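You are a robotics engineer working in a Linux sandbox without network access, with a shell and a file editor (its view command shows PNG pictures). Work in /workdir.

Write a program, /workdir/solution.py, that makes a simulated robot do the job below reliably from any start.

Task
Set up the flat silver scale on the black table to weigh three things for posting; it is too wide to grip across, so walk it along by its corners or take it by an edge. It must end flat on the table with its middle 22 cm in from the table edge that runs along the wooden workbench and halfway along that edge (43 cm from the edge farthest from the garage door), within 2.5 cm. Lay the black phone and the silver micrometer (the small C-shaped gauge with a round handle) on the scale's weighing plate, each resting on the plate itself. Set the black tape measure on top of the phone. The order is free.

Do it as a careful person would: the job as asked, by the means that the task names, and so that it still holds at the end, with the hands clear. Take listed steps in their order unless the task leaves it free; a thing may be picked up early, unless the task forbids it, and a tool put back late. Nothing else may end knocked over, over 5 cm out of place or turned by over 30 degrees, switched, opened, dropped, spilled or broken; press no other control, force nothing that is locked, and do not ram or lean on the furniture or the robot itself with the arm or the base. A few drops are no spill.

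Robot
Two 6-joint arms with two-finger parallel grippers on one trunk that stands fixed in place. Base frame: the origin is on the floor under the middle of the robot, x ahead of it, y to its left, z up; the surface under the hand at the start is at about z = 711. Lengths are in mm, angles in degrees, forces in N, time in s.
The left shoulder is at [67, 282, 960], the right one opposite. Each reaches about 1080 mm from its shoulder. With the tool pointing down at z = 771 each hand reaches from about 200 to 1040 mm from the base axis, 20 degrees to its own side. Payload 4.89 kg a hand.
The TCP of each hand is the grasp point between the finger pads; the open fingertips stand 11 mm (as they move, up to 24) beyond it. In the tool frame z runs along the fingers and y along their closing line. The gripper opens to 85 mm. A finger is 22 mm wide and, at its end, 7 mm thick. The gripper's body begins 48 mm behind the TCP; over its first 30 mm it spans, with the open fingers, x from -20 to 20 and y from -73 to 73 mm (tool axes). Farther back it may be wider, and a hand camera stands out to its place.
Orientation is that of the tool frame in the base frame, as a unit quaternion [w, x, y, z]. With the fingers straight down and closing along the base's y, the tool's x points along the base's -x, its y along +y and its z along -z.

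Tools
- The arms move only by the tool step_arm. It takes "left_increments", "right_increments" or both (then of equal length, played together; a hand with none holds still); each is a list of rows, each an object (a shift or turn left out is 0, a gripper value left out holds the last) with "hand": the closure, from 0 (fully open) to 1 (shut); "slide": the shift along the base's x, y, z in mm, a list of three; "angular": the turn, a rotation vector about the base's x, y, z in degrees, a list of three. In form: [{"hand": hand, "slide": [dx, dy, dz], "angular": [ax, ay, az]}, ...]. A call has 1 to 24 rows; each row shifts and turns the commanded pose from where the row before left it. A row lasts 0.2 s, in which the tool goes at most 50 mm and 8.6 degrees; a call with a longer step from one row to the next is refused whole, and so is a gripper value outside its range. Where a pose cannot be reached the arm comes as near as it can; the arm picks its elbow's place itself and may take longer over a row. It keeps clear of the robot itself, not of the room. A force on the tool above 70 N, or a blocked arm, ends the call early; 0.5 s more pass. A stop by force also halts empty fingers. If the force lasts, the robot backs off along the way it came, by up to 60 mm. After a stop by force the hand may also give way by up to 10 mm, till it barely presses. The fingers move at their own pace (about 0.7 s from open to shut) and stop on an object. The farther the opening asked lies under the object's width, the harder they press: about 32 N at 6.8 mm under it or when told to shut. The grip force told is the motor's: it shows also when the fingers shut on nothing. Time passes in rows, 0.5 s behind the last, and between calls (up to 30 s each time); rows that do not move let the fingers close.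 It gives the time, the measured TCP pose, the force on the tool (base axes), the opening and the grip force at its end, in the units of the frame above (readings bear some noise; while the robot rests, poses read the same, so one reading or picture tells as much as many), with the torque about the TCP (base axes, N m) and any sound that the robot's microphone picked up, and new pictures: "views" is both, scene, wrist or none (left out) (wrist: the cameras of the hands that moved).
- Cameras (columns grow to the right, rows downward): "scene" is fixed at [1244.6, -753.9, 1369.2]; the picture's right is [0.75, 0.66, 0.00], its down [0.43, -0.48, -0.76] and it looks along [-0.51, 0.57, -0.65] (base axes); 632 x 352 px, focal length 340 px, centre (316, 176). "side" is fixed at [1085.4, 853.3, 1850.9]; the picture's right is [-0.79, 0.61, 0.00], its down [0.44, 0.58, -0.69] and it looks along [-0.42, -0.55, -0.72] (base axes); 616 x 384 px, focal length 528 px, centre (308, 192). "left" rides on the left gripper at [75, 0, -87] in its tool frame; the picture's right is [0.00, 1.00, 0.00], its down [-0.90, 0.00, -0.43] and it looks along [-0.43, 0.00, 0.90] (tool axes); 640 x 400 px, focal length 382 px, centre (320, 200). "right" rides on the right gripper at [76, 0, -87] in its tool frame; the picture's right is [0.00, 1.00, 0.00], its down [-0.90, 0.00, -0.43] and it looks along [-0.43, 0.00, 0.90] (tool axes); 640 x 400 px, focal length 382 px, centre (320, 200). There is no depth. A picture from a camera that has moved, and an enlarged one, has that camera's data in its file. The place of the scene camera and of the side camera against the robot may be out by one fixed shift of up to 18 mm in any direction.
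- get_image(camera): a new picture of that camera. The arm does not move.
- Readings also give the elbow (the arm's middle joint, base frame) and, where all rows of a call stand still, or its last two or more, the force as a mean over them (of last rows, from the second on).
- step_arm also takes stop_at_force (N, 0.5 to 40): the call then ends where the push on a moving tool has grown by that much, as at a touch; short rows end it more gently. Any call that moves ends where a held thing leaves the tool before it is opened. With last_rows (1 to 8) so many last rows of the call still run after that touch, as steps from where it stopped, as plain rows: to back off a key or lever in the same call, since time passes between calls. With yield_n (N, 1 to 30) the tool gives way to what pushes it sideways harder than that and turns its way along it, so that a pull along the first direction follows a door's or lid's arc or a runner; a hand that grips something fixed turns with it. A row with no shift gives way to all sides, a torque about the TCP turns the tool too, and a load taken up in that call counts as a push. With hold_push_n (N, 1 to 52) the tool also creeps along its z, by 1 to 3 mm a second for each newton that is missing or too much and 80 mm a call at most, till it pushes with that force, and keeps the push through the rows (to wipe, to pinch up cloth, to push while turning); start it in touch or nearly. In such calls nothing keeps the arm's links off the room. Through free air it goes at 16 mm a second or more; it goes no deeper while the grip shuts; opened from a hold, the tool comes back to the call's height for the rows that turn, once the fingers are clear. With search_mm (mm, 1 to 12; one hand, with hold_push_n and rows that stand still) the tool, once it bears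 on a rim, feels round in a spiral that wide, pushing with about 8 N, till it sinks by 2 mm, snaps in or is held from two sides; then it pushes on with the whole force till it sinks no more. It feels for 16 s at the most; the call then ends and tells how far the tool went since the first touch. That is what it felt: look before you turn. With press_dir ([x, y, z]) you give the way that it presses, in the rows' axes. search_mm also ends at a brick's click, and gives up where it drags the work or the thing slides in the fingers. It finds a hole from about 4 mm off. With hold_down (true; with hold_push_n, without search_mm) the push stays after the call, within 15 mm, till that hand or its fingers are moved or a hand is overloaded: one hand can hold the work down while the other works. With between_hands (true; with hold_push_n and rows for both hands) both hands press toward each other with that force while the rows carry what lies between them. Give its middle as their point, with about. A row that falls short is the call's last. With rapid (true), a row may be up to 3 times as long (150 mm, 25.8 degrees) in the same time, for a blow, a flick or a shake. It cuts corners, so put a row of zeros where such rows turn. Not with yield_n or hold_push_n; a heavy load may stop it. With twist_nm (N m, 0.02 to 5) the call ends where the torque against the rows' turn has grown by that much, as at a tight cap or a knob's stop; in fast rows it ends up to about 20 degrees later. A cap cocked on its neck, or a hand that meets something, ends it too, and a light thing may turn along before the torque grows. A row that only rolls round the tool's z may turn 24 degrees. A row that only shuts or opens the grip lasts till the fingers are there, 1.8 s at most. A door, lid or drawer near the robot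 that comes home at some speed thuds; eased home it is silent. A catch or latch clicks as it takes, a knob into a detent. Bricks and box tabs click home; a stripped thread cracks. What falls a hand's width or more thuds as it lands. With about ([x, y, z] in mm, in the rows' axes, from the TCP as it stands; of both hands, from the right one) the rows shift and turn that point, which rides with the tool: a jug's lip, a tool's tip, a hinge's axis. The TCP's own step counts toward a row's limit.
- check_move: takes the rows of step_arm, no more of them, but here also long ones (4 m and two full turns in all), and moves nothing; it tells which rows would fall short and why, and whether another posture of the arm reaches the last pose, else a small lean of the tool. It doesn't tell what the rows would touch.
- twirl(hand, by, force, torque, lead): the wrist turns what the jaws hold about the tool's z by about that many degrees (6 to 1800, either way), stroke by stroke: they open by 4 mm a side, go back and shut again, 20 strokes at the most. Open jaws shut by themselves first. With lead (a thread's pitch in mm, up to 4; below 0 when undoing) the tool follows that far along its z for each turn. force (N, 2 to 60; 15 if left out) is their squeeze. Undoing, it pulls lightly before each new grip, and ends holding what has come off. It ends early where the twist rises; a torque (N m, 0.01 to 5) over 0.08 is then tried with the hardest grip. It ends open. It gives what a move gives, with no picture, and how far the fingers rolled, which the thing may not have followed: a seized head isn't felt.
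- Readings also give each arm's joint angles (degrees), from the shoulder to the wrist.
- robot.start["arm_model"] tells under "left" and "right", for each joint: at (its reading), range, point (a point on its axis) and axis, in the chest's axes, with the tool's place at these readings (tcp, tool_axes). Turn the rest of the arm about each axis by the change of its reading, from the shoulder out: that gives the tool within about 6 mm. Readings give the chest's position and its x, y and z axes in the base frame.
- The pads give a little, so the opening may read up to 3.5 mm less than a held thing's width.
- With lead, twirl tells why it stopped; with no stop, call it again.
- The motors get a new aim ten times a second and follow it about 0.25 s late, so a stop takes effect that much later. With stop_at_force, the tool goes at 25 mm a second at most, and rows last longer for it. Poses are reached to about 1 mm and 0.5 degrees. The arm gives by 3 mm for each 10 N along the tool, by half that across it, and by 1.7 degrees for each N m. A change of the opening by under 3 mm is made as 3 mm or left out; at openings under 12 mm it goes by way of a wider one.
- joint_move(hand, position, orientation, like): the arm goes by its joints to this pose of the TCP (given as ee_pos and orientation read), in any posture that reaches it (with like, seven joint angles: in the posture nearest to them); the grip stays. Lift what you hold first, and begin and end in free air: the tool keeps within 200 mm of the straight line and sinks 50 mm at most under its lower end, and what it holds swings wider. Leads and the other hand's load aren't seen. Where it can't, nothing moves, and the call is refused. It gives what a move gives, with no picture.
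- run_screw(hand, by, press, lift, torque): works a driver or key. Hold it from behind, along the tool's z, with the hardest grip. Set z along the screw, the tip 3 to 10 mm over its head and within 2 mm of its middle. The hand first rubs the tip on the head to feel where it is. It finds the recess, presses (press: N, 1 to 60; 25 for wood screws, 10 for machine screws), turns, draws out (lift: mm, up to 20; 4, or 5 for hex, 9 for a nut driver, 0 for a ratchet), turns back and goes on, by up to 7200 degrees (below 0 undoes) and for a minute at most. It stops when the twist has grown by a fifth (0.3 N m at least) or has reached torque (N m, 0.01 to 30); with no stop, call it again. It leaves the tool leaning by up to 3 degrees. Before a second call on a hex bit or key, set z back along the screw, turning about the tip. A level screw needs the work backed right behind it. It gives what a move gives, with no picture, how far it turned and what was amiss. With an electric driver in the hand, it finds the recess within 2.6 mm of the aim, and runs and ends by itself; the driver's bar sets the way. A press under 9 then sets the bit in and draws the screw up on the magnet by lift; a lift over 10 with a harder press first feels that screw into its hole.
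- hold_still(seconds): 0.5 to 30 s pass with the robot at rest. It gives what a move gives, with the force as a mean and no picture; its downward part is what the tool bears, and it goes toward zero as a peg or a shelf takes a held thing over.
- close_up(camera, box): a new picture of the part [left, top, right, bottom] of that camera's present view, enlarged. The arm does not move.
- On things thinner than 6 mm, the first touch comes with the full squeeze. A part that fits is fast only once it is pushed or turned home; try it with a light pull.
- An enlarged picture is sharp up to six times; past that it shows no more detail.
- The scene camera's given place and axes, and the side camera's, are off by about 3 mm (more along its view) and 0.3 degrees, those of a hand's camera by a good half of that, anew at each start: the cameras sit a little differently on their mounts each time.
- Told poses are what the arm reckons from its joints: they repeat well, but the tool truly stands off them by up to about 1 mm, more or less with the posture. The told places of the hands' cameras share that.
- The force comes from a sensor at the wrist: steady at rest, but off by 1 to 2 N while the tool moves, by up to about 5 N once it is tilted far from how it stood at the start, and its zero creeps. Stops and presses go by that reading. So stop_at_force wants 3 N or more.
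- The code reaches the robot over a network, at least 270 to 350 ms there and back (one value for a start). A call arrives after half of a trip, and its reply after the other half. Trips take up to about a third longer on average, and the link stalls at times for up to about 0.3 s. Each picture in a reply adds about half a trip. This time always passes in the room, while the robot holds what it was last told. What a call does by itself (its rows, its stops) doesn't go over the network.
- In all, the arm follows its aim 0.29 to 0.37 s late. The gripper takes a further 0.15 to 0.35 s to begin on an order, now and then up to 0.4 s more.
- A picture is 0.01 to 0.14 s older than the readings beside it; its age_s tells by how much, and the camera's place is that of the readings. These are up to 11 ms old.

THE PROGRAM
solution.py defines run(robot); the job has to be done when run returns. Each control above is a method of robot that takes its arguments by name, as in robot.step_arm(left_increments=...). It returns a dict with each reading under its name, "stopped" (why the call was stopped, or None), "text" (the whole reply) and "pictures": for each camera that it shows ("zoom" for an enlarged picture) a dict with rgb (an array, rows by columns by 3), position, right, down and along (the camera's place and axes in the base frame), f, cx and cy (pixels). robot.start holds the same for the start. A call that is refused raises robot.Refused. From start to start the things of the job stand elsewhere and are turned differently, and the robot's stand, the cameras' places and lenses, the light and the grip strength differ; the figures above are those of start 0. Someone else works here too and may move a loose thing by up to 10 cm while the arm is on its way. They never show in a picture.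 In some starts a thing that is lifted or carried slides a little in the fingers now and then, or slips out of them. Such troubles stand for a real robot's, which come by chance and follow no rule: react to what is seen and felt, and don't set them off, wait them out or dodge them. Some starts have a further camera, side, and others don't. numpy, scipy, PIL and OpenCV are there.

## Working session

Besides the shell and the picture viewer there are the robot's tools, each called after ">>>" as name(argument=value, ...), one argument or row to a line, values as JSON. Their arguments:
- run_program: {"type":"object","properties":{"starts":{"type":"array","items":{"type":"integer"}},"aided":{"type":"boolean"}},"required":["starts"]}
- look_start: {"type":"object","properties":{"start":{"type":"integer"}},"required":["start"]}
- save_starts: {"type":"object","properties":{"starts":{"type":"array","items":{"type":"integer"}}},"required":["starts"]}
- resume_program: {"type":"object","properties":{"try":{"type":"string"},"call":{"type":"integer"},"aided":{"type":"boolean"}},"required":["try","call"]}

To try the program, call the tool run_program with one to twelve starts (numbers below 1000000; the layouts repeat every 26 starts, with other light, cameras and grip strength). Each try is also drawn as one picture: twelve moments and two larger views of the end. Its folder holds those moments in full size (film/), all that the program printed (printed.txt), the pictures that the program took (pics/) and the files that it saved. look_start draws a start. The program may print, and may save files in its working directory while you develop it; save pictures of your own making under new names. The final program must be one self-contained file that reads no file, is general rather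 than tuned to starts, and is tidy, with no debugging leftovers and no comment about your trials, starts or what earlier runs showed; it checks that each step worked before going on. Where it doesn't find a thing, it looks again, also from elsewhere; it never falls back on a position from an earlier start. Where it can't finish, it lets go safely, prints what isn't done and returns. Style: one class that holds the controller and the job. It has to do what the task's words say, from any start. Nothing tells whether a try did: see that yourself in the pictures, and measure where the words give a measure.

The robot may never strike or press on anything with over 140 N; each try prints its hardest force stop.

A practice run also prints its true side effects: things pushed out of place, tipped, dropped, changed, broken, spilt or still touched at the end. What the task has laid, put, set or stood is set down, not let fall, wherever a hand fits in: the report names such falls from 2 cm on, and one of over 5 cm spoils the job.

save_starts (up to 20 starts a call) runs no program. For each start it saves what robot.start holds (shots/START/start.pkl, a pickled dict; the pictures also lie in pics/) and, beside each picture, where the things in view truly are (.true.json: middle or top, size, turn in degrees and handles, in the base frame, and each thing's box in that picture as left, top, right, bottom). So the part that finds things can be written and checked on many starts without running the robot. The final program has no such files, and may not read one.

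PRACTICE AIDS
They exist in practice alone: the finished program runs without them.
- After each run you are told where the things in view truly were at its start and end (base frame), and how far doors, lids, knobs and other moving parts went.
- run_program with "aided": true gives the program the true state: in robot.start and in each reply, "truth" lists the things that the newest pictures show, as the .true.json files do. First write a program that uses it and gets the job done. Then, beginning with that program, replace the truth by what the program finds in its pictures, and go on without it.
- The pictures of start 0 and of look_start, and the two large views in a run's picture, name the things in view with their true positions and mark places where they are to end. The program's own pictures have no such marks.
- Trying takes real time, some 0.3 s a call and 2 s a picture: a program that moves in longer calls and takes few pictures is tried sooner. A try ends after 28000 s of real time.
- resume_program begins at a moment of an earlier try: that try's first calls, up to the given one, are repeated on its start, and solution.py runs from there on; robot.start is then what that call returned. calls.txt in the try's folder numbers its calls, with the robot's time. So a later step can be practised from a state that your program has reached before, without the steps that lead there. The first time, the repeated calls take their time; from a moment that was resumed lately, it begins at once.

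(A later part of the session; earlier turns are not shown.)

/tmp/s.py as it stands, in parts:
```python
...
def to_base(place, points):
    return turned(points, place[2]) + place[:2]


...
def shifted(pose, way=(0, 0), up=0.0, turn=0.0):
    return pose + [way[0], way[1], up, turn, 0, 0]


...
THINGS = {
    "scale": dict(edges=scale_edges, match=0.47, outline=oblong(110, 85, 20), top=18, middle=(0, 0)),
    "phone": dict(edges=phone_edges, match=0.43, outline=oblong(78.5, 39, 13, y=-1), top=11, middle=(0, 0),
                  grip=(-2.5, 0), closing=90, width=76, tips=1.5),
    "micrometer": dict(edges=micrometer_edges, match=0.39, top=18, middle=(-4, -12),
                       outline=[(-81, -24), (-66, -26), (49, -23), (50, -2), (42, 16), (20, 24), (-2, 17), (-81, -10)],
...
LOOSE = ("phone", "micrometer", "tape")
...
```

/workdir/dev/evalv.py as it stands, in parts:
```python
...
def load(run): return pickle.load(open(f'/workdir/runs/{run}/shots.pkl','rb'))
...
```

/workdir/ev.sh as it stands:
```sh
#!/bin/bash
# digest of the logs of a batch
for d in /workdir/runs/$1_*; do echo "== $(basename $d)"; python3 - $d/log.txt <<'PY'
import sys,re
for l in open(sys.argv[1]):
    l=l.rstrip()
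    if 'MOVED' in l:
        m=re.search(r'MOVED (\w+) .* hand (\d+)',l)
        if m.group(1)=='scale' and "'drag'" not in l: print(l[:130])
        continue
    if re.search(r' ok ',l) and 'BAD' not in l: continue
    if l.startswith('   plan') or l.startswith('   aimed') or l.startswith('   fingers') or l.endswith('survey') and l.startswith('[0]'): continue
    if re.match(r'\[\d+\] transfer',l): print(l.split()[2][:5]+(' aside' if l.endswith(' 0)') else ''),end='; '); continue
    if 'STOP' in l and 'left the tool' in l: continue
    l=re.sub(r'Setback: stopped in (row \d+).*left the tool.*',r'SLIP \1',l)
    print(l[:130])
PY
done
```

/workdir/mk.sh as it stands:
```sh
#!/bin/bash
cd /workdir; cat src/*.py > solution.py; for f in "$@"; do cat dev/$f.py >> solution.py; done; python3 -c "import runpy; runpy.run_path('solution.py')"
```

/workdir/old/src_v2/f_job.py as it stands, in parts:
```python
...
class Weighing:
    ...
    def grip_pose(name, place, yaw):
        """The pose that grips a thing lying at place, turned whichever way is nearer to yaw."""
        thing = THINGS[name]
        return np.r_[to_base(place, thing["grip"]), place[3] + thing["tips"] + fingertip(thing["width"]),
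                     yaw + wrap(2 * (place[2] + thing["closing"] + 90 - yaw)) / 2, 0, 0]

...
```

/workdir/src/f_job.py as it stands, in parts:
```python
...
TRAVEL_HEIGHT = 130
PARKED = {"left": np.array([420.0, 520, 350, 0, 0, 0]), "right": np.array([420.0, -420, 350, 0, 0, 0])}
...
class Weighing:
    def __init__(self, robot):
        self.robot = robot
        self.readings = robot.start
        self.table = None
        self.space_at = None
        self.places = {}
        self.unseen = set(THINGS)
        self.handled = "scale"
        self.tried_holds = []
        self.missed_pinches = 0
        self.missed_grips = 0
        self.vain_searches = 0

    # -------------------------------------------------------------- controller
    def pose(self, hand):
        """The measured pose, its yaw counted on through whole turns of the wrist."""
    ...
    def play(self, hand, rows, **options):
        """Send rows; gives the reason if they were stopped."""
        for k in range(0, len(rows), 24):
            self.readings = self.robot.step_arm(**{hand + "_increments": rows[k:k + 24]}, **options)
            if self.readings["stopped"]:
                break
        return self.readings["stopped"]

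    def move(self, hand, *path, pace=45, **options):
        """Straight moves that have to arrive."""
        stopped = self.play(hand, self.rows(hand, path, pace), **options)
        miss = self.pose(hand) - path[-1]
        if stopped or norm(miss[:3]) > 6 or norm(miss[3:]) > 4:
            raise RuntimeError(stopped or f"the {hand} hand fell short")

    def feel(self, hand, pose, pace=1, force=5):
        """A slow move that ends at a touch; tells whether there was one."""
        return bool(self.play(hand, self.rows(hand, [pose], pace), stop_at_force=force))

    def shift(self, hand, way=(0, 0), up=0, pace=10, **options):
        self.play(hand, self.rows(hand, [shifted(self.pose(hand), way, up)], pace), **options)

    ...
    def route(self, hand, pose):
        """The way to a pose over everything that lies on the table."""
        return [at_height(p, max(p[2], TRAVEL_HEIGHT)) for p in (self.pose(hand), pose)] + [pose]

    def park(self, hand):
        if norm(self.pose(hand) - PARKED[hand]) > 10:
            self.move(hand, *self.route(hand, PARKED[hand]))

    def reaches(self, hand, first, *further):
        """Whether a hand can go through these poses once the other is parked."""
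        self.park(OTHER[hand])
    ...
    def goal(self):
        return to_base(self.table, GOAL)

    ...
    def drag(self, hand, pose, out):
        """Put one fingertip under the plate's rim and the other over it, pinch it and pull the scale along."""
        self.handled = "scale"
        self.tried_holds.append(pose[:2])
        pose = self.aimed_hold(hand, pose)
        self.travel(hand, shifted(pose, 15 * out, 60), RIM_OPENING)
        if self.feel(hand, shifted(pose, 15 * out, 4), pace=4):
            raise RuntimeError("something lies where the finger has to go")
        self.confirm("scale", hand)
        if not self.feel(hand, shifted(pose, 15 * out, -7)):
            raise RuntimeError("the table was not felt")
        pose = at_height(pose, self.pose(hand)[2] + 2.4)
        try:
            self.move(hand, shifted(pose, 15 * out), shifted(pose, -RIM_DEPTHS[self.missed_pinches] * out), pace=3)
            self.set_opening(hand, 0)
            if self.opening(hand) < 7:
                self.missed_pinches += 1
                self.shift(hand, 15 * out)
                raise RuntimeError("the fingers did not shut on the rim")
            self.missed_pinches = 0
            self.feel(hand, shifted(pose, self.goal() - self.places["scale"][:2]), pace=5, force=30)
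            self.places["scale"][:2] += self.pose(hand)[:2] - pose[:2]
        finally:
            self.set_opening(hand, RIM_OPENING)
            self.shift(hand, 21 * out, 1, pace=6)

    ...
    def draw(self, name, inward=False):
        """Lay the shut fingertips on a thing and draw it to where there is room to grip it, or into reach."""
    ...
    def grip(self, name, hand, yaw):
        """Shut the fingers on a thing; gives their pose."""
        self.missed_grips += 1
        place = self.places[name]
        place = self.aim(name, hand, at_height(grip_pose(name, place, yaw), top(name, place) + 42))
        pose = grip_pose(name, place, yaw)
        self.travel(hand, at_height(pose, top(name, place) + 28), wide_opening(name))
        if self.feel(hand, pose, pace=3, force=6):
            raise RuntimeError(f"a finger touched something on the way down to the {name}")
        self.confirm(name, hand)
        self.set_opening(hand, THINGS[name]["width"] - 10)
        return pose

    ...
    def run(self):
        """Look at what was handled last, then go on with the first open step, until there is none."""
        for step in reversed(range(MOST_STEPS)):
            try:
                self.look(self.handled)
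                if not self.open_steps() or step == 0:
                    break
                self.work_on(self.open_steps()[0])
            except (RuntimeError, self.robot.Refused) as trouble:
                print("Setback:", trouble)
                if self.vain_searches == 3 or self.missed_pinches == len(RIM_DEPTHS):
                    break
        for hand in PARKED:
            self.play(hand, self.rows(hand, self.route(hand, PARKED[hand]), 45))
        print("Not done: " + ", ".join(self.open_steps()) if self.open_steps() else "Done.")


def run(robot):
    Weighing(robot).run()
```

```bash
cd /workdir && ./ev.sh 032 | cut -c1-150; sed -i "s#glob.glob('runs/0\[12\]\*')#glob.glob('runs/'+sys.argv[1]+'*')#" dev/rim.py; python3 dev/rim.py 032
```

```text
== 032_start132
[91] drag left (914 104 32 90 35 -0) way (-313 58)
phone; SLIP row 8
  [145] #24 look phone ok 0.65 (708 18 358 0) err (-4.1 7.0 179.1 0.0) BAD
phone; [145] PUSH phone (712 11 179 0) tilt 0 gap 3 off scale
[159] DRAW  phone (712 11 179 0) tilt 0 gap 3
    drawn phone (701 -29 180 0) tilt 0 gap 42
phone; SLIP row 5
phone; micro; SLIP row 1
micro; tape; Done.
table err (-1.2 0.2 -0.0 0.0) real 310 cpu 33
== 032_start133
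[91] drag left (901 84 32 -90 35 0) way (-354 89)
phone; micro; SLIP row 5
micro; Setback: the fingers did not shut on the micrometer
micro;   MOVE FAILED right (278 249 60 12 -0 0) path ['(278 249 130 12 -0 0)', '(278 249 130 192 0 0)'] at (278 250 120 12 -0 0) ['aim', 
Setback: the right hand fell short
  MOVE FAILED right (278 250 120 12 -0 0) path ['(278 250 130 12 -0 0)', '(420 -420 350 0 0 0)', '(420 -420 350 0 0 0)'] at (278 2
Setback: the right hand fell short
  MOVE FAILED right (278 249 120 12 -0 0) path ['(278 249 130 12 -0 0)', '(420 -420 350 0 0 0)', '(420 -420 350 0 0 0)'] at (278 2
Setback: the right hand fell short
  MOVE FAILED right (278 249 120 12 -0 0) path ['(278 249 130 12 -0 0)', '(420 -420 350 0 0 0)', '(420 -420 350 0 0 0)'] at (278 2
Setback: the right hand fell short
  MOVE FAILED right (278 249 120 12 -0 0) path ['(278 249 130 12 -0 0)', '(420 -420 350 0 0 0)', '(420 -420 350 0 0 0)'] at (278 2
Setback: the right hand fell short
  MOVE FAILED right (278 249 120 12 -0 0) path ['(278 249 130 12 -0 0)', '(420 -420 350 0 0 0)', '(420 -420 350 0 0 0)'] at (278 2
Setback: the right hand fell short
  MOVE FAILED right (278 249 120 12 -0 0) path ['(278 249 130 12 -0 0)', '(420 -420 350 0 0 0)', '(420 -420 350 0 0 0)'] at (278 2
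Setback: the right hand fell short
  MOVE FAILED right (278 249 120 12 -0 0) path ['(278 249 130 12 -0 0)', '(420 -420 350 0 0 0)', '(420 -420 350 0 0 0)'] at (278 2
Setback: the right hand fell short
  MOVE FAILED right (278 249 120 12 -0 0) path ['(278 249 130 12 -0 0)', '(420 -420 350 0 0 0)', '(420 -420 350 0 0 0)'] at (278 2
Setback: the right hand fell short
  MOVE FAILED right (278 249 120 12 -0 0) path ['(278 249 130 12 -0 0)', '(420 -420 350 0 0 0)', '(420 -420 350 0 0 0)'] at (278 2
Setback: the right hand fell short
  MOVE FAILED right (278 249 120 12 -0 0) path ['(278 249 130 12 -0 0)', '(420 -420 350 0 0 0)', '(420 -420 350 0 0 0)'] at (278 2
Setback: the right hand fell short
  MOVE FAILED right (278 249 120 12 -0 0) path ['(278 249 130 12 -0 0)', '(420 -420 350 0 0 0)', '(420 -420 350 0 0 0)'] at (278 2
Setback: the right hand fell short
  MOVE FAILED right (278 249 120 12 -0 0) path ['(278 249 130 12 -0 0)', '(420 -420 350 0 0 0)', '(420 -420 350 0 0 0)'] at (278 2
Setback: the right hand fell short
  MOVE FAILED right (278 249 120 12 -0 0) path ['(278 249 130 12 -0 0)', '(420 -420 350 0 0 0)', '(420 -420 350 0 0 0)'] at (278 2
Setback: the right hand fell short
  MOVE FAILED right (278 249 120 12 -0 0) path ['(278 249 130 12 -0 0)', '(420 -420 350 0 0 0)', '(420 -420 350 0 0 0)'] at (278 2
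Setback: the right hand fell short
  MOVE FAILED right (278 249 120 12 -0 0) path ['(278 249 130 12 -0 0)', '(420 -420 350 0 0 0)', '(420 -420 350 0 0 0)'] at (278 2
Setback: the right hand fell short
  MOVE FAILED right (278 249 120 12 -0 0) path ['(278 249 130 12 -0 0)', '(420 -420 350 0 0 0)', '(420 -420 350 0 0 0)'] at (278 2
Setback: the right hand fell short
  MOVE FAILED right (278 249 120 12 -0 0) path ['(278 249 130 12 -0 0)', '(420 -420 350 0 0 0)', '(420 -420 350 0 0 0)'] at (278 2
Setback: the right hand fell short
  MOVE FAILED right (278 249 120 12 -0 0) path ['(278 249 130 12 -0 0)', '(420 -420 350 0 0 0)', '(420 -420 350 0 0 0)'] at (278 2
Setback: the right hand fell short
  MOVE FAILED right (278 249 120 12 -0 0) path ['(278 249 130 12 -0 0)', '(420 -420 350 0 0 0)', '(420 -420 350 0 0 0)'] at (278 2
Setback: the right hand fell short
  MOVE FAILED right (278 249 120 12 -0 0) path ['(278 249 130 12 -0 0)', '(420 -420 350 0 0 0)', '(420 -420 350 0 0 0)'] at (278 2
Setback: the right hand fell short
  MOVE FAILED right (278 249 120 12 -0 0) path ['(278 249 130 12 -0 0)', '(420 -420 350 0 0 0)', '(420 -420 350 0 0 0)'] at (278 2
Setback: the right hand fell short
  MOVE FAILED right (278 249 120 12 -0 0) path ['(278 249 130 12 -0 0)', '(420 -420 350 0 0 0)', '(420 -420 350 0 0 0)'] at (278 2
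Setback: the right hand fell short
  MOVE FAILED right (278 249 120 12 -0 0) path ['(278 249 130 12 -0 0)', '(420 -420 350 0 0 0)', '(420 -420 350 0 0 0)'] at (278 2
Setback: the right hand fell short
  MOVE FAILED right (278 249 120 12 -0 0) path ['(278 249 130 12 -0 0)', '(420 -420 350 0 0 0)', '(420 -420 350 0 0 0)'] at (278 2
Setback: the right hand fell short
  MOVE FAILED right (278 249 120 12 -0 0) path ['(278 249 130 12 -0 0)', '(420 -420 350 0 0 0)', '(420 -420 350 0 0 0)'] at (278 2
Setback: the right hand fell short
Not done: micrometer, tape
table err (-4.7 -0.5 0.1 0.0) real 214 cpu 26
== 032_start145
[93] drag left (951 264 32 90 35 -0) way (-353 -98)
[124] drag left (685 188 32 -88 35 1) way (-86 -25)
phone; micro; tape; Done.
table err (-4.1 2.1 -0.1 0.0) real 239 cpu 30
== 032_start159
[49] drag left (907 82 32 -90 35 0) way (-356 92)
[79] drag left (564 181 32 -90 35 -0) way (-13 5)
phone; micro; tape; SLIP row 9
tape; Done.
table err (-0.4 0.2 0.1 0.0) real 222 cpu 22
== 032_start171
[93] drag left (952 263 32 -90 35 -0) way (-351 -99)
[122] drag left (780 213 32 -89 35 0) way (-179 -51)
[149] drag left (619 155 32 -88 35 1) way (-17 -7)
phone; micro; tape; Done.
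table err (-0.5 0.0 0.1 0.0) real 269 cpu 30
== 032_start185
[49] drag left (904 83 32 -90 35 0) way (-355 92)
[78] drag left (650 148 32 89 35 -0) way (-101 23)
phone; SLIP row 3
phone; micro; tape; Done.
table err (-2.4 1.7 0.2 0.0) real 225 cpu 22
032_start132 19 aim< x 1030 used   1.5 close   1.6 m 0.37 w 17.5 moved 3 tilt 1 F [-3.2  0.  -0.4]
032_start133 19 aim< x 1020 used  -0.7 close  -2.3 m 0.37 w 15.6 moved 1 tilt 1 F [-4.3  0.9  4.1]
032_start145 19 aim< x 1067 used  -0.8 close  -2.0 m 0.41 w 17.2 moved 1 tilt 0 F [-2.6 -0.3 -1. ]
032_start145 23 aim< x 799 used   0.1 close  -1.9 m 0.26 w 16.4 moved 3 tilt 0 F [-1.8 -0.4 -1.4]
032_start159 11 aim< x 1020 used   0.3 close  -1.4 m 0.38 w 16.8 moved 2 tilt 1 F [-4.8  0.   1.2]
032_start159 15 aim< x 678 used  -0.3 close  -0.9 m 0.37 w 16.8 moved 2 tilt 1 F [-4.2  0.2  0.9]
032_start171 19 aim< x 1067 used  -0.2 close  -1.2 m 0.33 w 12.9 moved 6 tilt 0 F [-0.3 -1.4 -0.5]
032_start171 23 aim< x 895 used  -0.5 close  -0.9 m 0.32 w 12.9 moved 6 tilt 0 F [-0.9 -2.   0.4]
032_start171 27 aim< x 734 used  -0.8 close  -1.2 m 0.32 w 12.9 moved 5 tilt 0 F [-0.9 -1.6  1.6]
032_start185 11 aim< x 1020 used   0.3 close   1.0 m 0.39 w 17.1 moved 2 tilt 0 F [-1.4 -0.1 -0.2]
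032_start185 15 aim< x 765 used   0.6 close  -0.6 m 0.41 w 17.7 moved 2 tilt 0 F [-1.3  0.5  0.4]
```

```bash
cd /workdir && for s in 145 159 171 185; do grep -E "STOP|MOVED scale|drag " runs/032_start$s/log.txt | head -8 | sed 's/; the commanded.*//; s/in \[.*//' | cut -c1-130; done; echo; grep -n -A32 "transfer micrometer" runs/032_start133/log.txt | head -36 | cut -c1-520
```

```text
[93] drag left (951 264 32 90 35 -0) way (-353 -98)
  [113] MOVED scale (1067 293 0 0)->(959 264 1 0) tilt 0 hand 236 w 12/85 
  [114] MOVED scale (959 264 1 0)->(844 234 2 0) tilt 0 hand 243 w 11/85 
  [115] STOP stopped in row 13 (left hand): the held thing left the tool
  [115] MOVED scale (844 234 2 0)->(799 221 2 0) tilt 0 hand 187 w 0/85 
[124] drag left (685 188 32 -88 35 1) way (-86 -25)
  [142] MOVED scale (799 221 2 0)->(718 198 1 0) tilt 0 hand 209 w 12/85 
[49] drag left (907 82 32 -90 35 0) way (-356 92)
  [68] MOVED scale (1020 52 0 0)->(912 79 -1 0) tilt 0 hand 235 w 12/85 
  [69] MOVED scale (912 79 -1 0)->(797 107 -1 0) tilt 0 hand 243 w 12/85 
  [70] MOVED scale (797 107 -1 0)->(682 136 -1 0) tilt 0 hand 243 w 12/85 
  [71] MOVED scale (682 136 -1 0)->(676 140 0 0) tilt 0 hand 139 w 0/85 
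[79] drag left (564 181 32 -90 35 -0) way (-13 5)
  [97] MOVED scale (676 140 0 0)->(669 143 -1 0) tilt 0 hand 136 w 13/85 
  [182] STOP stopped in row 9 (right hand): the held thing left the tool
[93] drag left (952 263 32 -90 35 -0) way (-351 -99)
  [111] MOVED scale (1067 293 0 0)->(1073 293 0 0) tilt 0 hand 120 w 13/85 
  [112] MOVED scale (1073 293 0 0)->(960 264 1 0) tilt 0 hand 242 w 12/85 
  [113] STOP stopped in row 17 (left hand): the held thing left the tool
  [113] MOVED scale (960 264 1 0)->(895 246 1 0) tilt 0 hand 206 w 0/85 
[122] drag left (780 213 32 -89 35 0) way (-179 -51)
  [139] MOVED scale (895 246 1 0)->(901 246 1 0) tilt 0 hand 120 w 13/85 
  [140] MOVED scale (901 246 1 0)->(788 217 2 0) tilt 0 hand 242 w 12/85 
[49] drag left (904 83 32 -90 35 0) way (-355 92)
  [68] MOVED scale (1020 52 0 0)->(913 81 -1 0) tilt 0 hand 235 w 12/85 
  [69] MOVED scale (913 81 -1 0)->(798 112 -1 0) tilt 0 hand 244 w 11/85 
  [70] STOP stopped in row 10 (left hand): the held thing left the tool
  [70] MOVED scale (798 112 -1 0)->(765 122 -1 0) tilt 0 hand 174 w 0/85 
[78] drag left (650 148 32 89 35 -0) way (-101 23)
  [97] MOVED scale (765 122 -1 0)->(668 146 -1 0) tilt 0 hand 223 w 12/85 
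  [122] STOP stopped in row 3 (right hand): the held thing left the tool

28:[148] transfer micrometer (291 220 97 0) -> (637 181 538 18)
29-   plan left 7 turn -98
30-  [158] #25 aim micrometer ok 0.62 (289 223 97 0) err (0.7 1.2 -0.4 0.0)  
31-  [162] #26 aim micrometer ok 0.59 (290 220 98 0) err (1.9 -1.8 0.8 0.0)  
32-   aimed micrometer err (-0.5 -1.2 0.2)
33-   fingers 71.2->59.6 (-0.1 -0.3 -0.1) (-1.1 -0.3 1.6)
34-  [169] STOP stopped in row 5 (left hand): the held thing left the tool; the commanded pose is now the 
35-Setback: stopped in row 5 (left hand): the held thing left the tool; the commanded pose is now the measured one
36-  [176] #28 look micrometer ok 0.78 (287 220 99 0) err (2.6 -2.4 -0.6 0.0)  
37:[176] transfer micrometer (287 220 99 0) -> (637 181 538 18)
38-   plan left 9 turn -101
39-  [186] #29 aim micrometer ok 0.63 (284 223 99 0) err (-0.1 0.7 -0.8 0.0)  
40-  [190] #30 aim micrometer ok 0.58 (285 220 101 0) err (1.4 -2.1 1.4 0.0)  
41-   aimed micrometer err (-0.8 -0.5 0.3)
42-  [196] STOP stopped in row 2 (left hand): the held thing left the tool; the commanded pose is now the 
43-  [196] MOVED micrometer (288 222 97 0)->(283 232 102 0) tilt 2 hand 37 w 50/85 in ['grip', 'set_opening', 'set_opening']
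44-Setback: the fingers did not shut on the micrometer
45-  [203] #32 look micrometer ok 0.77 (286 230 102 0) err (3.1 -1.7 -0.2 0.0)  
46:[203] transfer micrometer (286 230 102 0) -> (637 181 538 18)
47-   plan right 192 turn -103
48-  [218] #33 aim micrometer ok 0.63 (279 234 104 0) err (-3.9 1.5 1.5 0.0)  
49-  MOVE FAILED right (278 249 60 12 -0 0) path ['(278 249 130 12 -0 0)', '(278 249 130 192 0 0)'] at (278 250 120 12 -0 0) ['aim', 'aim', 'travel'] time: 368.7 | left_ee_pos: [420.2, 519.9, 1060.8] | left_orientation: [-0.001, 0.001, 1.0, 0.0] | left_ft_force: [-0.2, -0.3, -0.7] | left_ft_torque: [0.03, -0.05, 0.01] | left_grip_width: 85.2 | left_gripper_for [60.9, 38.6, 0.0, 85.5, 124.5, 89.8, 49.1]
50-Setback: the right hand fell short
51-  MOVE FAILED right (278 250 120 12 -0 0) path ['(278 250 130 12 -0 0)', '(420 -420 350 0 0 0)', '(420 -420 350 0 0 0)'] at (278 249 120 12 -0 0) ['view', 'reaches', 'park'] time: 369.9 | left_ee_pos: [420.2, 519.9, 1060.8] | left_orientation: [-0.001, 0.001, 1.0, 0.0] | left_ft_force: [-0.2, -0.1, -0.6] | left_ft_torque: [0.0, -0.04, 0.01] | left_grip_width: 85.2 | left_gripper_forc [60.9, 38.5, 0.0, 85.6, 124.4, 89.8, 49.1]
52-Setback: the right hand fell short
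53-  MOVE FAILED right (278 249 120 12 -0 0) path ['(278 249 130 12 -0 0)', '(420 -420 350 0 0 0)', '(420 -420 350 0 0 0)'] at (278 249 120 12 -0 0) ['view', 'reaches', 'park'] time: 371.1 | left_ee_pos: [420.2, 519.9, 1060.8] | left_orientation: [-0.001, 0.001, 1.0, 0.0] | left_ft_force: [-0.4, 0.0, -0.6] | left_ft_torque: [-0.01, -0.07, 0.01] | left_grip_width: 85.2 | left_gripper_for [60.9, 38.5, 0.0, 85.6, 124.4, 89.8, 49.1]
54-Setback: the right hand fell short
55-  MOVE FAILED right (278 249 120 12 -0 0) path ['(278 249 130 12 -0 0)', '(420 -420 350 0 0 0)', '(420 -420 350 0 0 0)'] at (278 249 120 12 -0 0) ['view', 'reaches', 'park'] time: 372.4 | left_ee_pos: [420.2, 519.9, 1060.8] | left_orientation: [-0.001, 0.001, 1.0, 0.0] | left_ft_force: [-0.7, 0.0, -0.7] | left_ft_torque: [0.0, -0.11, 0.0] | left_grip_width: 85.2 | left_gripper_force: [60.9, 38.5, 0.0, 85.6, 124.4, 89.8, 49.1]
56-Setback: the right hand fell short
57-  MOVE FAILED right (278 249 120 12 -0 0) path ['(278 249 130 12 -0 0)', '(420 -420 350 0 0 0)', '(420 -420 350 0 0 0)'] at (278 249 120 12 -0 0) ['view', 'reaches', 'park'] time: 373.6 | left_ee_pos: [420.2, 519.9, 1060.8] | left_orientation: [-0.001, 0.001, 1.0, 0.0] | left_ft_force: [-0.3, -0.4, -0.7] | left_ft_torque: [0.04, -0.05, 0.01] | left_grip_width: 85.2 | left_gripper_for [60.9, 38.5, 0.0, 85.6, 124.4, 89.8, 49.1]
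58-Setback: the right hand fell short
59-  MOVE FAILED right (278 249 120 12 -0 0) path ['(278 249 130 12 -0 0)', '(420 -420 350 0 0 0)', '(420 -420 350 0 0 0)'] at (278 249 120 12 -0 0) ['view', 'reaches', 'park'] time: 374.8 | left_ee_pos: [420.2, 519.9, 1060.8] | left_orientation: [-0.001, 0.001, 1.0, 0.0] | left_ft_force: [-0.4, -0.1, -0.7] | left_ft_torque: [0.0, -0.07, 0.0] | left_grip_width: 85.2 | left_gripper_force [60.9, 38.5, 0.0, 85.6, 124.4, 89.8, 49.1]
60-Setback: the right hand fell short
61-  MOVE FAILED right (278 249 120 12 -0 0) path ['(278 249 130 12 -0 0)', '(420 -420 350 0 0 0)', '(420 -420 350 0 0 0)'] at (278 249 120 12 -0 0) ['view', 'reaches', 'park'] time: 376.0 | left_ee_pos: [420.2, 519.9, 1060.8] | left_orientation: [-0.001, 0.001, 1.0, 0.0] | left_ft_force: [-0.5, 0.0, -0.6] | left_ft_torque: [-0.01, -0.08, 0.01] | left_grip_width: 85.2 | left_gripper_for [60.9, 38.5, 0.0, 85.6, 124.4, 89.8, 49.1]
62-Setback: the right hand fell short
63-  MOVE FAILED right (278 249 120 12 -0 0) path ['(278 249 130 12 -0 0)', '(420 -420 350 0 0 0)', '(420 -420 350 0 0 0)'] at (278 249 120 12 -0 0) ['view', 'reaches', 'park'] time: 377.2 | left_ee_pos: [420.2, 519.9, 1060.8] | left_orientation: [-0.001, 0.001, 1.0, 0.0] | left_ft_force: [-0.3, -0.1, -0.7] | left_ft_torque: [0.01, -0.05, 0.01] | left_grip_width: 85.2 | left_gripper_for [60.9, 38.5, 0.0, 85.6, 124.4, 89.8, 49.1]
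```

```bash
cd /workdir && python3 - <<'E'
import pickle,numpy as np
np.set_printoptions(precision=1,suppress=True)
T=pickle.load(open('runs/032_start133/track.pkl','rb'))
for n,who,r,t in T:
    if 163<=n<=170 or 190<=n<=198:
        s=t['micrometer']
        print(n,who[-3:],r['left_ee_pos'],r['left_ft_force'],r['left_grip_width'],s.get('centre'),s['yaw'],s.get('tilt'),(r.get('stopped') or '')[:30],r['left_joint angles'])
    if 214<=n<=222: print(n,who[-3:],r['right_ee_pos'],r['right_joint angles'],r['right_elbow'],[k for k in r if not k.startswith(('left','right'))])
E
cat > dev/x9.py <<'E'

def run(robot):
    j=Weighing(robot); print(j.pose('right'))
    rows=j.rows('right',j.route('right',PARKED['right']),45)
    print(robot.check_move(right_increments=rows)['text'][:900])
    r=robot.step_arm(right_increments=rows); print([l for l in r['text'].split('\n') if not l.startswith(('left','right','chest'))]); j.readings=r
    rows=j.rows('right',[PARKED['right']],45)
    print(robot.check_move(right_increments=rows)['text'][:600])
    r=robot.step_arm(right_increments=rows); j.readings=r; print(j.pose('right'))
E
./mk.sh x9
```

```text
163 ['set_opening', 'set_opening', 'play'] [283.8, 238.3, 771.1] [0.5, 0.1, -0.4] 71.2 [288.0, 222.0, 718.0] 97.0 3  [11.3, 3.8, 0.0, 157.2, 161.0, 89.9, 17.9]
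164 ['_move', 'move', 'play'] [282.5, 240.7, 756.9] [-0.1, 0.1, -0.7] 71.2 [288.0, 222.0, 718.0] 97.0 3  [10.8, 8.4, 0.0, 158.3, 166.6, 89.9, 17.9]
165 ['grip', 'feel', 'play'] [283.0, 240.5, 731.6] [-0.3, -0.3, -0.1] 71.2 [288.0, 222.0, 718.0] 97.0 3  [11.0, 17.9, 0.0, 159.0, 177.2, 90.1, 18.6]
166 ['picture', 'picture', 'play'] [283.0, 240.5, 731.6] [-0.1, -0.3, -0.1] 71.2 [288.0, 222.0, 718.0] 97.0 3  [11.0, 17.9, 0.0, 159.0, 177.2, 90.1, 18.6]
168 ['set_opening', 'set_opening', 'play'] [283.0, 240.5, 731.7] [-1.1, -0.3, 1.6] 59.6 [289.0, 221.0, 718.0] 97.0 3  [11.0, 17.9, 0.0, 159.0, 177.2, 90.1, 18.6]
169 ['_move', 'move', 'play'] [282.5, 240.7, 771.4] [0.2, -0.1, -0.6] 49.2 [284.0, 222.0, 718.0] 100.0 3 stopped in row 5 (left hand):  [10.9, 3.4, 0.0, 157.7, 161.0, 90.0, 18.0]
170 ['set_opening', 'set_opening', 'play'] [282.4, 240.7, 771.6] [0.0, 0.1, -1.0] 71.2 [284.0, 222.0, 718.0] 100.0 3  [10.9, 3.3, 0.0, 157.6, 160.9, 90.0, 18.0]
191 ['set_opening', 'set_opening', 'play'] [278.3, 237.9, 770.8] [-0.2, 0.0, -0.4] 71.2 [284.0, 222.0, 718.0] 100.0 3  [11.6, 3.4, 0.0, 158.0, 161.4, 90.0, 21.0]
192 ['_move', 'move', 'play'] [277.2, 240.0, 757.0] [-0.3, -0.1, -0.2] 71.2 [284.0, 222.0, 718.0] 100.0 3  [11.2, 8.0, 0.0, 158.9, 166.9, 90.0, 21.6]
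193 ['grip', 'feel', 'play'] [276.2, 240.0, 737.8] [0.1, -0.1, -0.3] 71.2 [284.0, 222.0, 718.0] 100.0 3  [11.3, 15.1, 0.0, 159.5, 174.6, 90.0, 21.6]
194 ['picture', 'picture', 'play'] [276.2, 240.0, 737.8] [-0.4, -0.3, -0.1] 71.2 [284.0, 222.0, 718.0] 100.0 3  [11.3, 15.1, 0.0, 159.5, 174.6, 90.0, 21.6]
196 ['set_opening', 'set_opening', 'play'] [277.4, 241.3, 741.1] [-0.2, -1.1, 2.2] 50.0 [283.0, 232.0, 718.0] 102.0 2 stopped in row 2 (left hand):  [11.8, 14.1, 0.0, 159.4, 173.9, 90.9, 22.2]
197 ['set_opening', 'set_opening', 'play'] [277.5, 241.6, 740.3] [0.0, -0.2, -0.2] 71.6 [283.0, 232.0, 718.0] 102.0 2  [11.7, 14.5, 0.0, 159.5, 174.3, 90.8, 22.1]
198 ['transfer', 'shift', 'play'] [277.3, 241.4, 780.9] [0.2, -0.6, -0.8] 71.6 [283.0, 232.0, 718.0] 102.0 2  [11.7, -0.1, 0.0, 157.9, 158.1, 90.8, 22.1]
215 ['_move', 'move', 'play'] [277.3, 246.2, 841.4] [61.0, 37.6, 0.0, 85.2, 122.7, 90.2, 49.2] [180.0, -189.8, 1297.1] ['stopped', 'time', 'chest position', 'chest axes']
216 ['_move', 'move', 'play'] [278.2, 249.1, 770.8] [60.9, 43.5, 0.0, 87.3, 131.1, 89.8, 49.1] [196.0, -160.9, 1267.9] ['stopped', 'time', 'chest position', 'chest axes']
217 ['picture', 'picture', 'play'] [278.1, 249.1, 770.7] [60.9, 43.5, 0.0, 87.3, 131.1, 89.8, 49.1] [196.0, -160.9, 1267.9] ['stopped', 'time', 'chest position', 'chest axes']
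219 ['_move', 'move', 'play'] [277.9, 249.5, 830.5] [60.9, 38.6, 0.0, 85.5, 124.5, 89.8, 49.1] [183.0, -185.0, 1292.1] ['stopped', 'time', 'chest position', 'chest axes']
220 ['_move', 'move', 'play'] [277.8, 249.1, 831.3] [60.9, 38.5, 0.0, 85.6, 124.4, 89.8, 49.1] [182.1, -184.7, 1293.0] ['stopped', 'time', 'chest position', 'chest axes']
221 ['_move', 'move', 'play'] [277.8, 249.1, 831.3] [60.9, 38.5, 0.0, 85.6, 124.4, 89.8, 49.1] [182.1, -184.7, 1293.0] ['stopped', 'time', 'chest position', 'chest axes']
222 ['_move', 'move', 'play'] [277.8, 249.1, 831.3] [60.9, 38.5, 0.0, 85.6, 124.4, 89.8, 49.1] [182.1, -184.7, 1293.0] ['stopped', 'time', 'chest position', 'chest axes']
```

>>> resume_program(
  try="032_start133",
  call=220,
  aided=true,
)

```text
start 133: the program ran to its end; ended at 376 s after 4 calls; force stops 0; side effects: none; picture: runs/033_start133/film.png
truly, at the start (base frame, mm): parts scale middle [1020.0, 52.0, 720.0], turned 90.0 degrees; black card table top [666.0, -66.0, 711.0], turned 90.0 degrees; mobile phone middle [747.0, -131.0, 716.0], turned 22.0 degrees; parts scale pan top [1002.0, 52.0, 729.0], turned 90.0 degrees; micrometer middle [288.0, 222.0, 718.0], turned 97.0 degrees; tape measure middle [549.0, -134.0, 728.0], turned -161.0 degrees; phone volume key middle [735.0, -178.0, 717.0], slid to -0.0 (shut 0.0, open 1.0); red test probe middle [800.0, 497.0, 722.0], turned -90.0 degrees; phone power key middle [782.0, -159.0, 717.0], slid to -0.0 (shut 0.0, open 1.0); sway bar middle [818.0, -490.0, 757.0], turned 99.0 degrees; test supply middle [563.0, 540.0, 763.0], turned 90.0 degrees; blue bleed nipple cap middle [627.0, -470.0, 788.0], turned 99.0 degrees; loom connector middle [878.0, -320.0, 802.0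], turned to -1.1 degrees (shut -15.0, open 60.0); test supply power key middle [645.0, 576.0, 738.0], slid to -0.0 (shut 0.0, open 2.0); yellow square head middle [388.0, -190.0, 721.0], slid to -0.0 (shut -20.0, open 301.0); square lock nut middle [379.0, -179.0, 724.0], turned to 180.0 degrees (shut 0.0, open 180.0)
truly, at the end (base frame, mm): parts scale middle [666.0, 139.0, 720.0], turned 89.0 degrees; black card table top [666.0, -66.0, 711.0], turned 90.0 degrees; mobile phone middle [651.0, 104.0, 734.0], turned -2.0 degrees; parts scale pan top [648.0, 139.0, 729.0], turned 89.0 degrees; micrometer middle [283.0, 232.0, 718.0], turned 102.0 degrees; tape measure middle [549.0, -134.0, 728.0], turned -161.0 degrees; short bush bracket middle [377.0, -419.0, 780.0], turned to 0.0 degrees (shut 0.0, open 45.0); test supply plug middle [417.0, 670.0, 811.0], turned 90.0 degrees; test supply middle [563.0, 540.0, 763.0], turned 90.0 degrees; blue bleed nipple cap middle [627.0, -470.0, 788.0], turned 99.0 degrees; test supply cord middle [447.0, 643.0, 731.0]; far sway bar arm middle [284.0, -544.0, 753.0], turned to -0.1 degrees (shut 0.0, open 25.0); test supply power key middle [645.0, 576.0, 738.0], slid to -0.0 (shut 0.0, open 2.0); yellow square head middle [388.0, -190.0, 721.0], slid to -0.0 (shut -20.0, open 301.0); square lock nut middle [379.0, -179.0, 724.0], turned to 180.0 degrees (shut 0.0, open 180.0)
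truly, parts that move: phone volume key slides from 0 (shut) to 1 (open) mm: -0 at the start, -0 to -0 on the way, -0 at the end; phone power key slides from 0 (shut) to 1 (open) mm: -0 at the start, -0 to -0 on the way, -0 at the end; loom connector turns from -15 (shut) to 60 (open) degrees: -1.1 at the start, -1.1 to -1.1 on the way, -1.1 at the end; test supply power key slides from 0 (shut) to 2 (open) mm: -0 at the start, -0 to -0 on the way, -0 at the end; yellow square head slides from -20 (shut) to 301 (open) mm: -0 at the start, -0 to -0 on the way, -0 at the end; square lock nut turns from 0 (shut) to 180 (open) degrees: 180 at the start, 180 to 180 on the way, 180 at the end; short bush bracket turns from 0 (shut) to 45 (open) degrees: 0 at the start, 0 to 0 on the way, 0 at the end; far sway bar arm turns from 0 (shut) to 25 (open) degrees: -0.1 at the start, -0.1 to -0.1 on the way, -0.1 at the end
[ 2.77800000e+02  2.49200000e+02  1.20300000e+02  1.18201407e+01
 -3.53862507e-02  3.41838053e-01]
right hand would fall short: row 1 (row 1: the arm would meet the other arm; short by 10.0 mm and 0.0 degrees; another posture of the arm reaches the last pose)
['time: 371.5']
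every row is in reach
[ 4.20400000e+02 -4.20300000e+02  3.50000000e+02 -1.14591521e-01
 -2.28953095e-01  2.29411460e-01]
```

```bash
cd /workdir && python3 - <<'E'
s=open('src/f_job.py').read()
def rep(a,b):
    global s
    assert s.count(a)==1,a
    s=s.replace(a,b)
rep('''            self.feel(hand, shifted(pose, self.goal() - self.places["scale"][:2]), pace=5, force=30)
''','''            self.play(hand, self.rows(hand, [shifted(pose, self.goal() - self.places["scale"][:2])], 10))
''')
rep("def move(self, hand, *path, pace=45, **options):","def move(self, hand, *path, pace=45, within=6, **options):")
rep("if stopped or norm(miss[:3]) > 6 or","if stopped or norm(miss[:3]) > within or")
rep('''    def park(self, hand):
        if norm(self.pose(hand) - PARKED[hand]) > 10:
            self.move(hand, *self.route(hand, PARKED[hand]))
''','''    def park(self, hand):
        """Lift a hand as near to the travelling height as its arm allows, then take it out of the way."""
        if norm(self.pose(hand) - PARKED[hand]) > 10:
            self.shift(hand, up=max(TRAVEL_HEIGHT - self.pose(hand)[2], 0), pace=45)
            self.move(hand, PARKED[hand])
''')
rep('''        if self.feel(hand, pose, pace=3, force=6):
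            raise RuntimeError(f"a finger touched something on the way down to the {name}")
''','''        self.move(hand, pose, pace=3, within=2.5, stop_at_force=6)
''')
rep('''            self.missed_grips = 0
            self.draw(name)
        else:''','''            self.missed_grips = 0
            self.draw(name, inward=not near)
        else:''')
rep('''        for hand in PARKED:
            self.play(hand, self.rows(hand, self.route(hand, PARKED[hand]), 45))
''','''        for hand in PARKED:
            try:
                self.park(hand)
            except (RuntimeError, self.robot.Refused) as trouble:
                print("Setback:", trouble)
''')
open('src/f_job.py','w').write(s)
E
./mk.sh log
cd dev; python3 - <<'E'
from evalv import *
# arrival error of the descent to a grip, from the logs
E=[]
for d in sorted(glob.glob('/workdir/runs/0[23][0-9]_*')):
    if not os.path.exists(d+'/shots.pkl'): continue
    for sh in load(os.path.basename(d)):
        if sh['tag'].startswith('confirm') and sh['w']>40:
            n=min((k for k in LOOSE if k in sh['places']),key=lambda k:norm(to_base(sh['places'][k],THINGS[k]['grip'])-sh['pose'][:2]))
            E.append((round(norm((grip_pose(n,sh['places'][n],0)-sh['pose'])[:3]),1),d[-12:],n))
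E.sort(); print(len(E),np.percentile([e[0] for e in E],[50,90,97]),E[-8:])
E
```

```text
203 [0.6 1.1 1.4] [(np.float64(1.4), '/021_start36', 'tape'), (np.float64(1.4), '/021_start38', 'micrometer'), (np.float64(1.4), '028_start130', 'phone'), (np.float64(1.4), '032_start133', 'phone'), (np.float64(1.5), '/024_start33', 'phone'), (np.float64(1.5), '027_start120', 'tape'), (np.float64(6.0), '032_start133', 'micrometer'), (np.float64(10.0), '/020_start26', 'micrometer')]
```

>>> resume_program(
  try="032_start133",
  call=220,
  aided=true,
)

```text
start 133: the program ran to its end; ended at 710 s after 192 calls; force stops 0; side effects: none; picture: runs/034_start133/film.png
truly, at the start (base frame, mm): parts scale middle [1020.0, 52.0, 720.0], turned 90.0 degrees; black card table top [666.0, -66.0, 711.0], turned 90.0 degrees; mobile phone middle [747.0, -131.0, 716.0], turned 22.0 degrees; parts scale pan top [1002.0, 52.0, 729.0], turned 90.0 degrees; micrometer middle [288.0, 222.0, 718.0], turned 97.0 degrees; tape measure middle [549.0, -134.0, 728.0], turned -161.0 degrees; phone volume key middle [735.0, -178.0, 717.0], slid to -0.0 (shut 0.0, open 1.0); red test probe middle [800.0, 497.0, 722.0], turned -90.0 degrees; phone power key middle [782.0, -159.0, 717.0], slid to -0.0 (shut 0.0, open 1.0); sway bar middle [818.0, -490.0, 757.0], turned 99.0 degrees; test supply middle [563.0, 540.0, 763.0], turned 90.0 degrees; blue bleed nipple cap middle [627.0, -470.0, 788.0], turned 99.0 degrees; loom connector middle [878.0, -320.0, 802.0], turned to -1.1 degrees (shut -15.0, open 60.0); test supply power key middle [645.0, 576.0, 738.0], slid to -0.0 (shut 0.0, open 2.0); yellow square head middle [388.0, -190.0, 721.0], slid to -0.0 (shut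 -20.0, open 301.0); square lock nut middle [379.0, -179.0, 724.0], turned to 180.0 degrees (shut 0.0, open 180.0)
truly, at the end (base frame, mm): parts scale middle [666.0, 139.0, 720.0], turned 89.0 degrees; black card table top [666.0, -66.0, 711.0], turned 90.0 degrees; mobile phone middle [651.0, 104.0, 734.0], turned -2.0 degrees; parts scale pan top [648.0, 139.0, 729.0], turned 89.0 degrees; micrometer middle [666.0, 183.0, 736.0], turned -1.0 degrees; tape measure middle [653.0, 105.0, 756.0], turned -164.0 degrees; short bush bracket middle [377.0, -419.0, 780.0], turned to 0.0 degrees (shut 0.0, open 45.0); test supply plug middle [417.0, 670.0, 811.0], turned 90.0 degrees; test supply middle [563.0, 540.0, 763.0], turned 90.0 degrees; blue bleed nipple cap middle [627.0, -470.0, 788.0], turned 99.0 degrees; test supply cord middle [447.0, 643.0, 731.0]; far sway bar arm middle [284.0, -544.0, 753.0], turned to -0.1 degrees (shut 0.0, open 25.0); test supply power key middle [645.0, 576.0, 738.0], slid to -0.0 (shut 0.0, open 2.0); yellow square head middle [388.0, -190.0, 721.0], slid to -0.0 (shut -20.0, open 301.0); square lock nut middle [379.0, -179.0, 724.0], turned to 180.0 degrees (shut 0.0, open 180.0)
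truly, parts that move: phone volume key slides from 0 (shut) to 1 (open) mm: -0 at the start, -0 to -0 on the way, -0 at the end; phone power key slides from 0 (shut) to 1 (open) mm: -0 at the start, -0 to -0 on the way, -0 at the end; loom connector turns from -15 (shut) to 60 (open) degrees: -1.1 at the start, -1.1 to -1.1 on the way, -1.1 at the end; test supply power key slides from 0 (shut) to 2 (open) mm: -0 at the start, -0 to -0 on the way, -0 at the end; yellow square head slides from -20 (shut) to 301 (open) mm: -0 at the start, -0 to -0 on the way, -0 at the end; square lock nut turns from 0 (shut) to 180 (open) degrees: 180 at the start, 180 to 180 on the way, 180 at the end; micrometer spindle slides from 0 (shut) to 25 (open) mm: 2 at the start, 1.7 to 2 on the way, 1.7 at the end; micrometer thimble turns from 0 (shut) to 18000 (open) degrees: 1453.9 at the start, 1212.1 to 1454.5 on the way, 1212.2 at the end
```

```bash
cd /workdir && ./ev.sh 034 | cut -c1-170
```

```text
== 034_start133
micro;   MOVE FAILED right (278 250 60 12 -0 0) path ['(278 250 130 12 -0 0)', '(278 249 130 192 0 0)'] at (278 250 121 12 -0 0) ['aim', 
Setback: the right hand fell short
micro;   MOVE FAILED right (278 249 60 12 -0 0) path ['(278 249 130 12 -0 0)', '(278 249 130 192 0 0)'] at (278 249 122 12 -0 0) ['aim', 
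Setback: the right hand fell short
micro; [93] DRAW {'inward': True} micrometer (283 232 102 0) tilt 2 gap 233
    drawn micrometer (346 232 105 0) tilt 3 gap 166
micro; tape; SLIP row 4
tape; Done.
table err (0.3 -6.1 -0.2 0.0) real 177 cpu 22
```

```bash
cd /workdir && ./mk.sh && cp solution.py old/final_b.py && awk 'length>120' solution.py | wc -l; grep -n -i -E "truth|open\(|pickle|start[0-9]|debug" solution.py; python3 -m pyflakes solution.py 2>&1 | head; wc -l solution.py; sed -n '/def drags/,/making room/p' solution.py
```

```text
0
python3.13: No module named pyflakes
929 solution.py
    def drags(self, way):
        """Holds on the rim by which the scale slides straight along a way, as (pose, areas swept), the best first."""
        place, options = self.places["scale"], []
        for point, outward in RIM_HOLDS:
            hold = np.r_[to_base(place, point), place[2] + outward]
            ahead, aside = turned(hold[:2] - place[:2], -bearing(way))
            low = swept(to_base(hold, oblong(28, 15, x=28)), way)
            high = swept(to_base(hold, oblong(60, 30, x=60)), way)
            body = swept(footprint("scale", place), way)
            lanes = {name: [body, high if name == "tape" else low] for name in LOOSE}
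            pose = np.r_[hold[:2] + 4 * heading(hold[2]), 32, hold[2] + 90, -RIM_LEAN * heading(hold[2])]
            cost = abs(aside) + (30 + norm(way)) * (ahead < 0) + 20 * len(self.in_lanes(lanes))
            cost += 35 * sum(norm(pose[:2] - tried) < near for tried, near in product(self.tried_holds, (20, 100)))
            options.append((cost, pose, lanes))
        return [option[1:] for option in sorted(options, key=lambda o: o[0])]

    def in_lanes(self, lanes):
        return [name for name in reversed(LOOSE)
                if min(gap(lane, footprint(name, self.places[name])) for lane in lanes[name]) < 8]

    def move_scale(self):
        way = self.goal() - self.places["scale"][:2]
        for pose, lanes in self.drags(way):
            out = -pose[4:] / RIM_LEAN
            plan = self.take_on(pose, 23 * out, -RIM_DEPTHS[self.missed_pinches] * out, way, way + 23 * out)
            if plan is None:
                continue
            for name in self.in_lanes(lanes):
                return self.transfer(name, self.free_places(name, lanes[name]))
            return self.drag(*plan, out)
        raise RuntimeError("no hand reaches the rim of the scale")

    def aimed_hold(self, hand, pose):
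        """A hold on the rim, corrected by a closer look at the scale from as nearly above as the hand reaches."""
        before = self.places["scale"]
        for share in (0, 0.5, 1):
            above = np.r_[(pose[:2] + before[:2]) / 2, 0, pose[3], share * pose[4:]]
            above[:3] -= 170 * tool_axes(above)[:, 2]
            if self.reaches(hand, above):
                place = self.aim("scale", hand, above, within=30)
                return np.r_[to_base(place, turned(pose[:2] - before[:2], -before[2])), pose[2:]]
        return pose

    def drag(self, hand, pose, out):
        """Put one fingertip under the plate's rim and the other over it, pinch it and pull the scale along."""
        self.handled = "scale"
        self.tried_holds.append(pose[:2])
        pose = self.aimed_hold(hand, pose)
        self.travel(hand, shifted(pose, 15 * out, 60), RIM_OPENING)
        if self.feel(hand, shifted(pose, 15 * out, 4), pace=4):
            raise RuntimeError("something lies where the finger has to go")
        self.confirm("scale", hand)
        if not self.feel(hand, shifted(pose, 15 * out, -7)):
            raise RuntimeError("the table was not felt")
        pose = at_height(pose, self.pose(hand)[2] + 2.4)
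        try:
            self.move(hand, shifted(pose, 15 * out), shifted(pose, -RIM_DEPTHS[self.missed_pinches] * out), pace=3)
            self.set_opening(hand, 0)
            if self.opening(hand) < 7:
                self.missed_pinches += 1
                self.shift(hand, 15 * out)
                raise RuntimeError("the fingers did not shut on the rim")
            self.missed_pinches = 0
            self.play(hand, self.rows(hand, [shifted(pose, self.goal() - self.places["scale"][:2])], 10))
            self.places["scale"][:2] += self.pose(hand)[:2] - pose[:2]
        finally:
            self.set_opening(hand, RIM_OPENING)
            self.shift(hand, 21 * out, 1, pace=6)

    # -------------------------------------------------------------- making room
```

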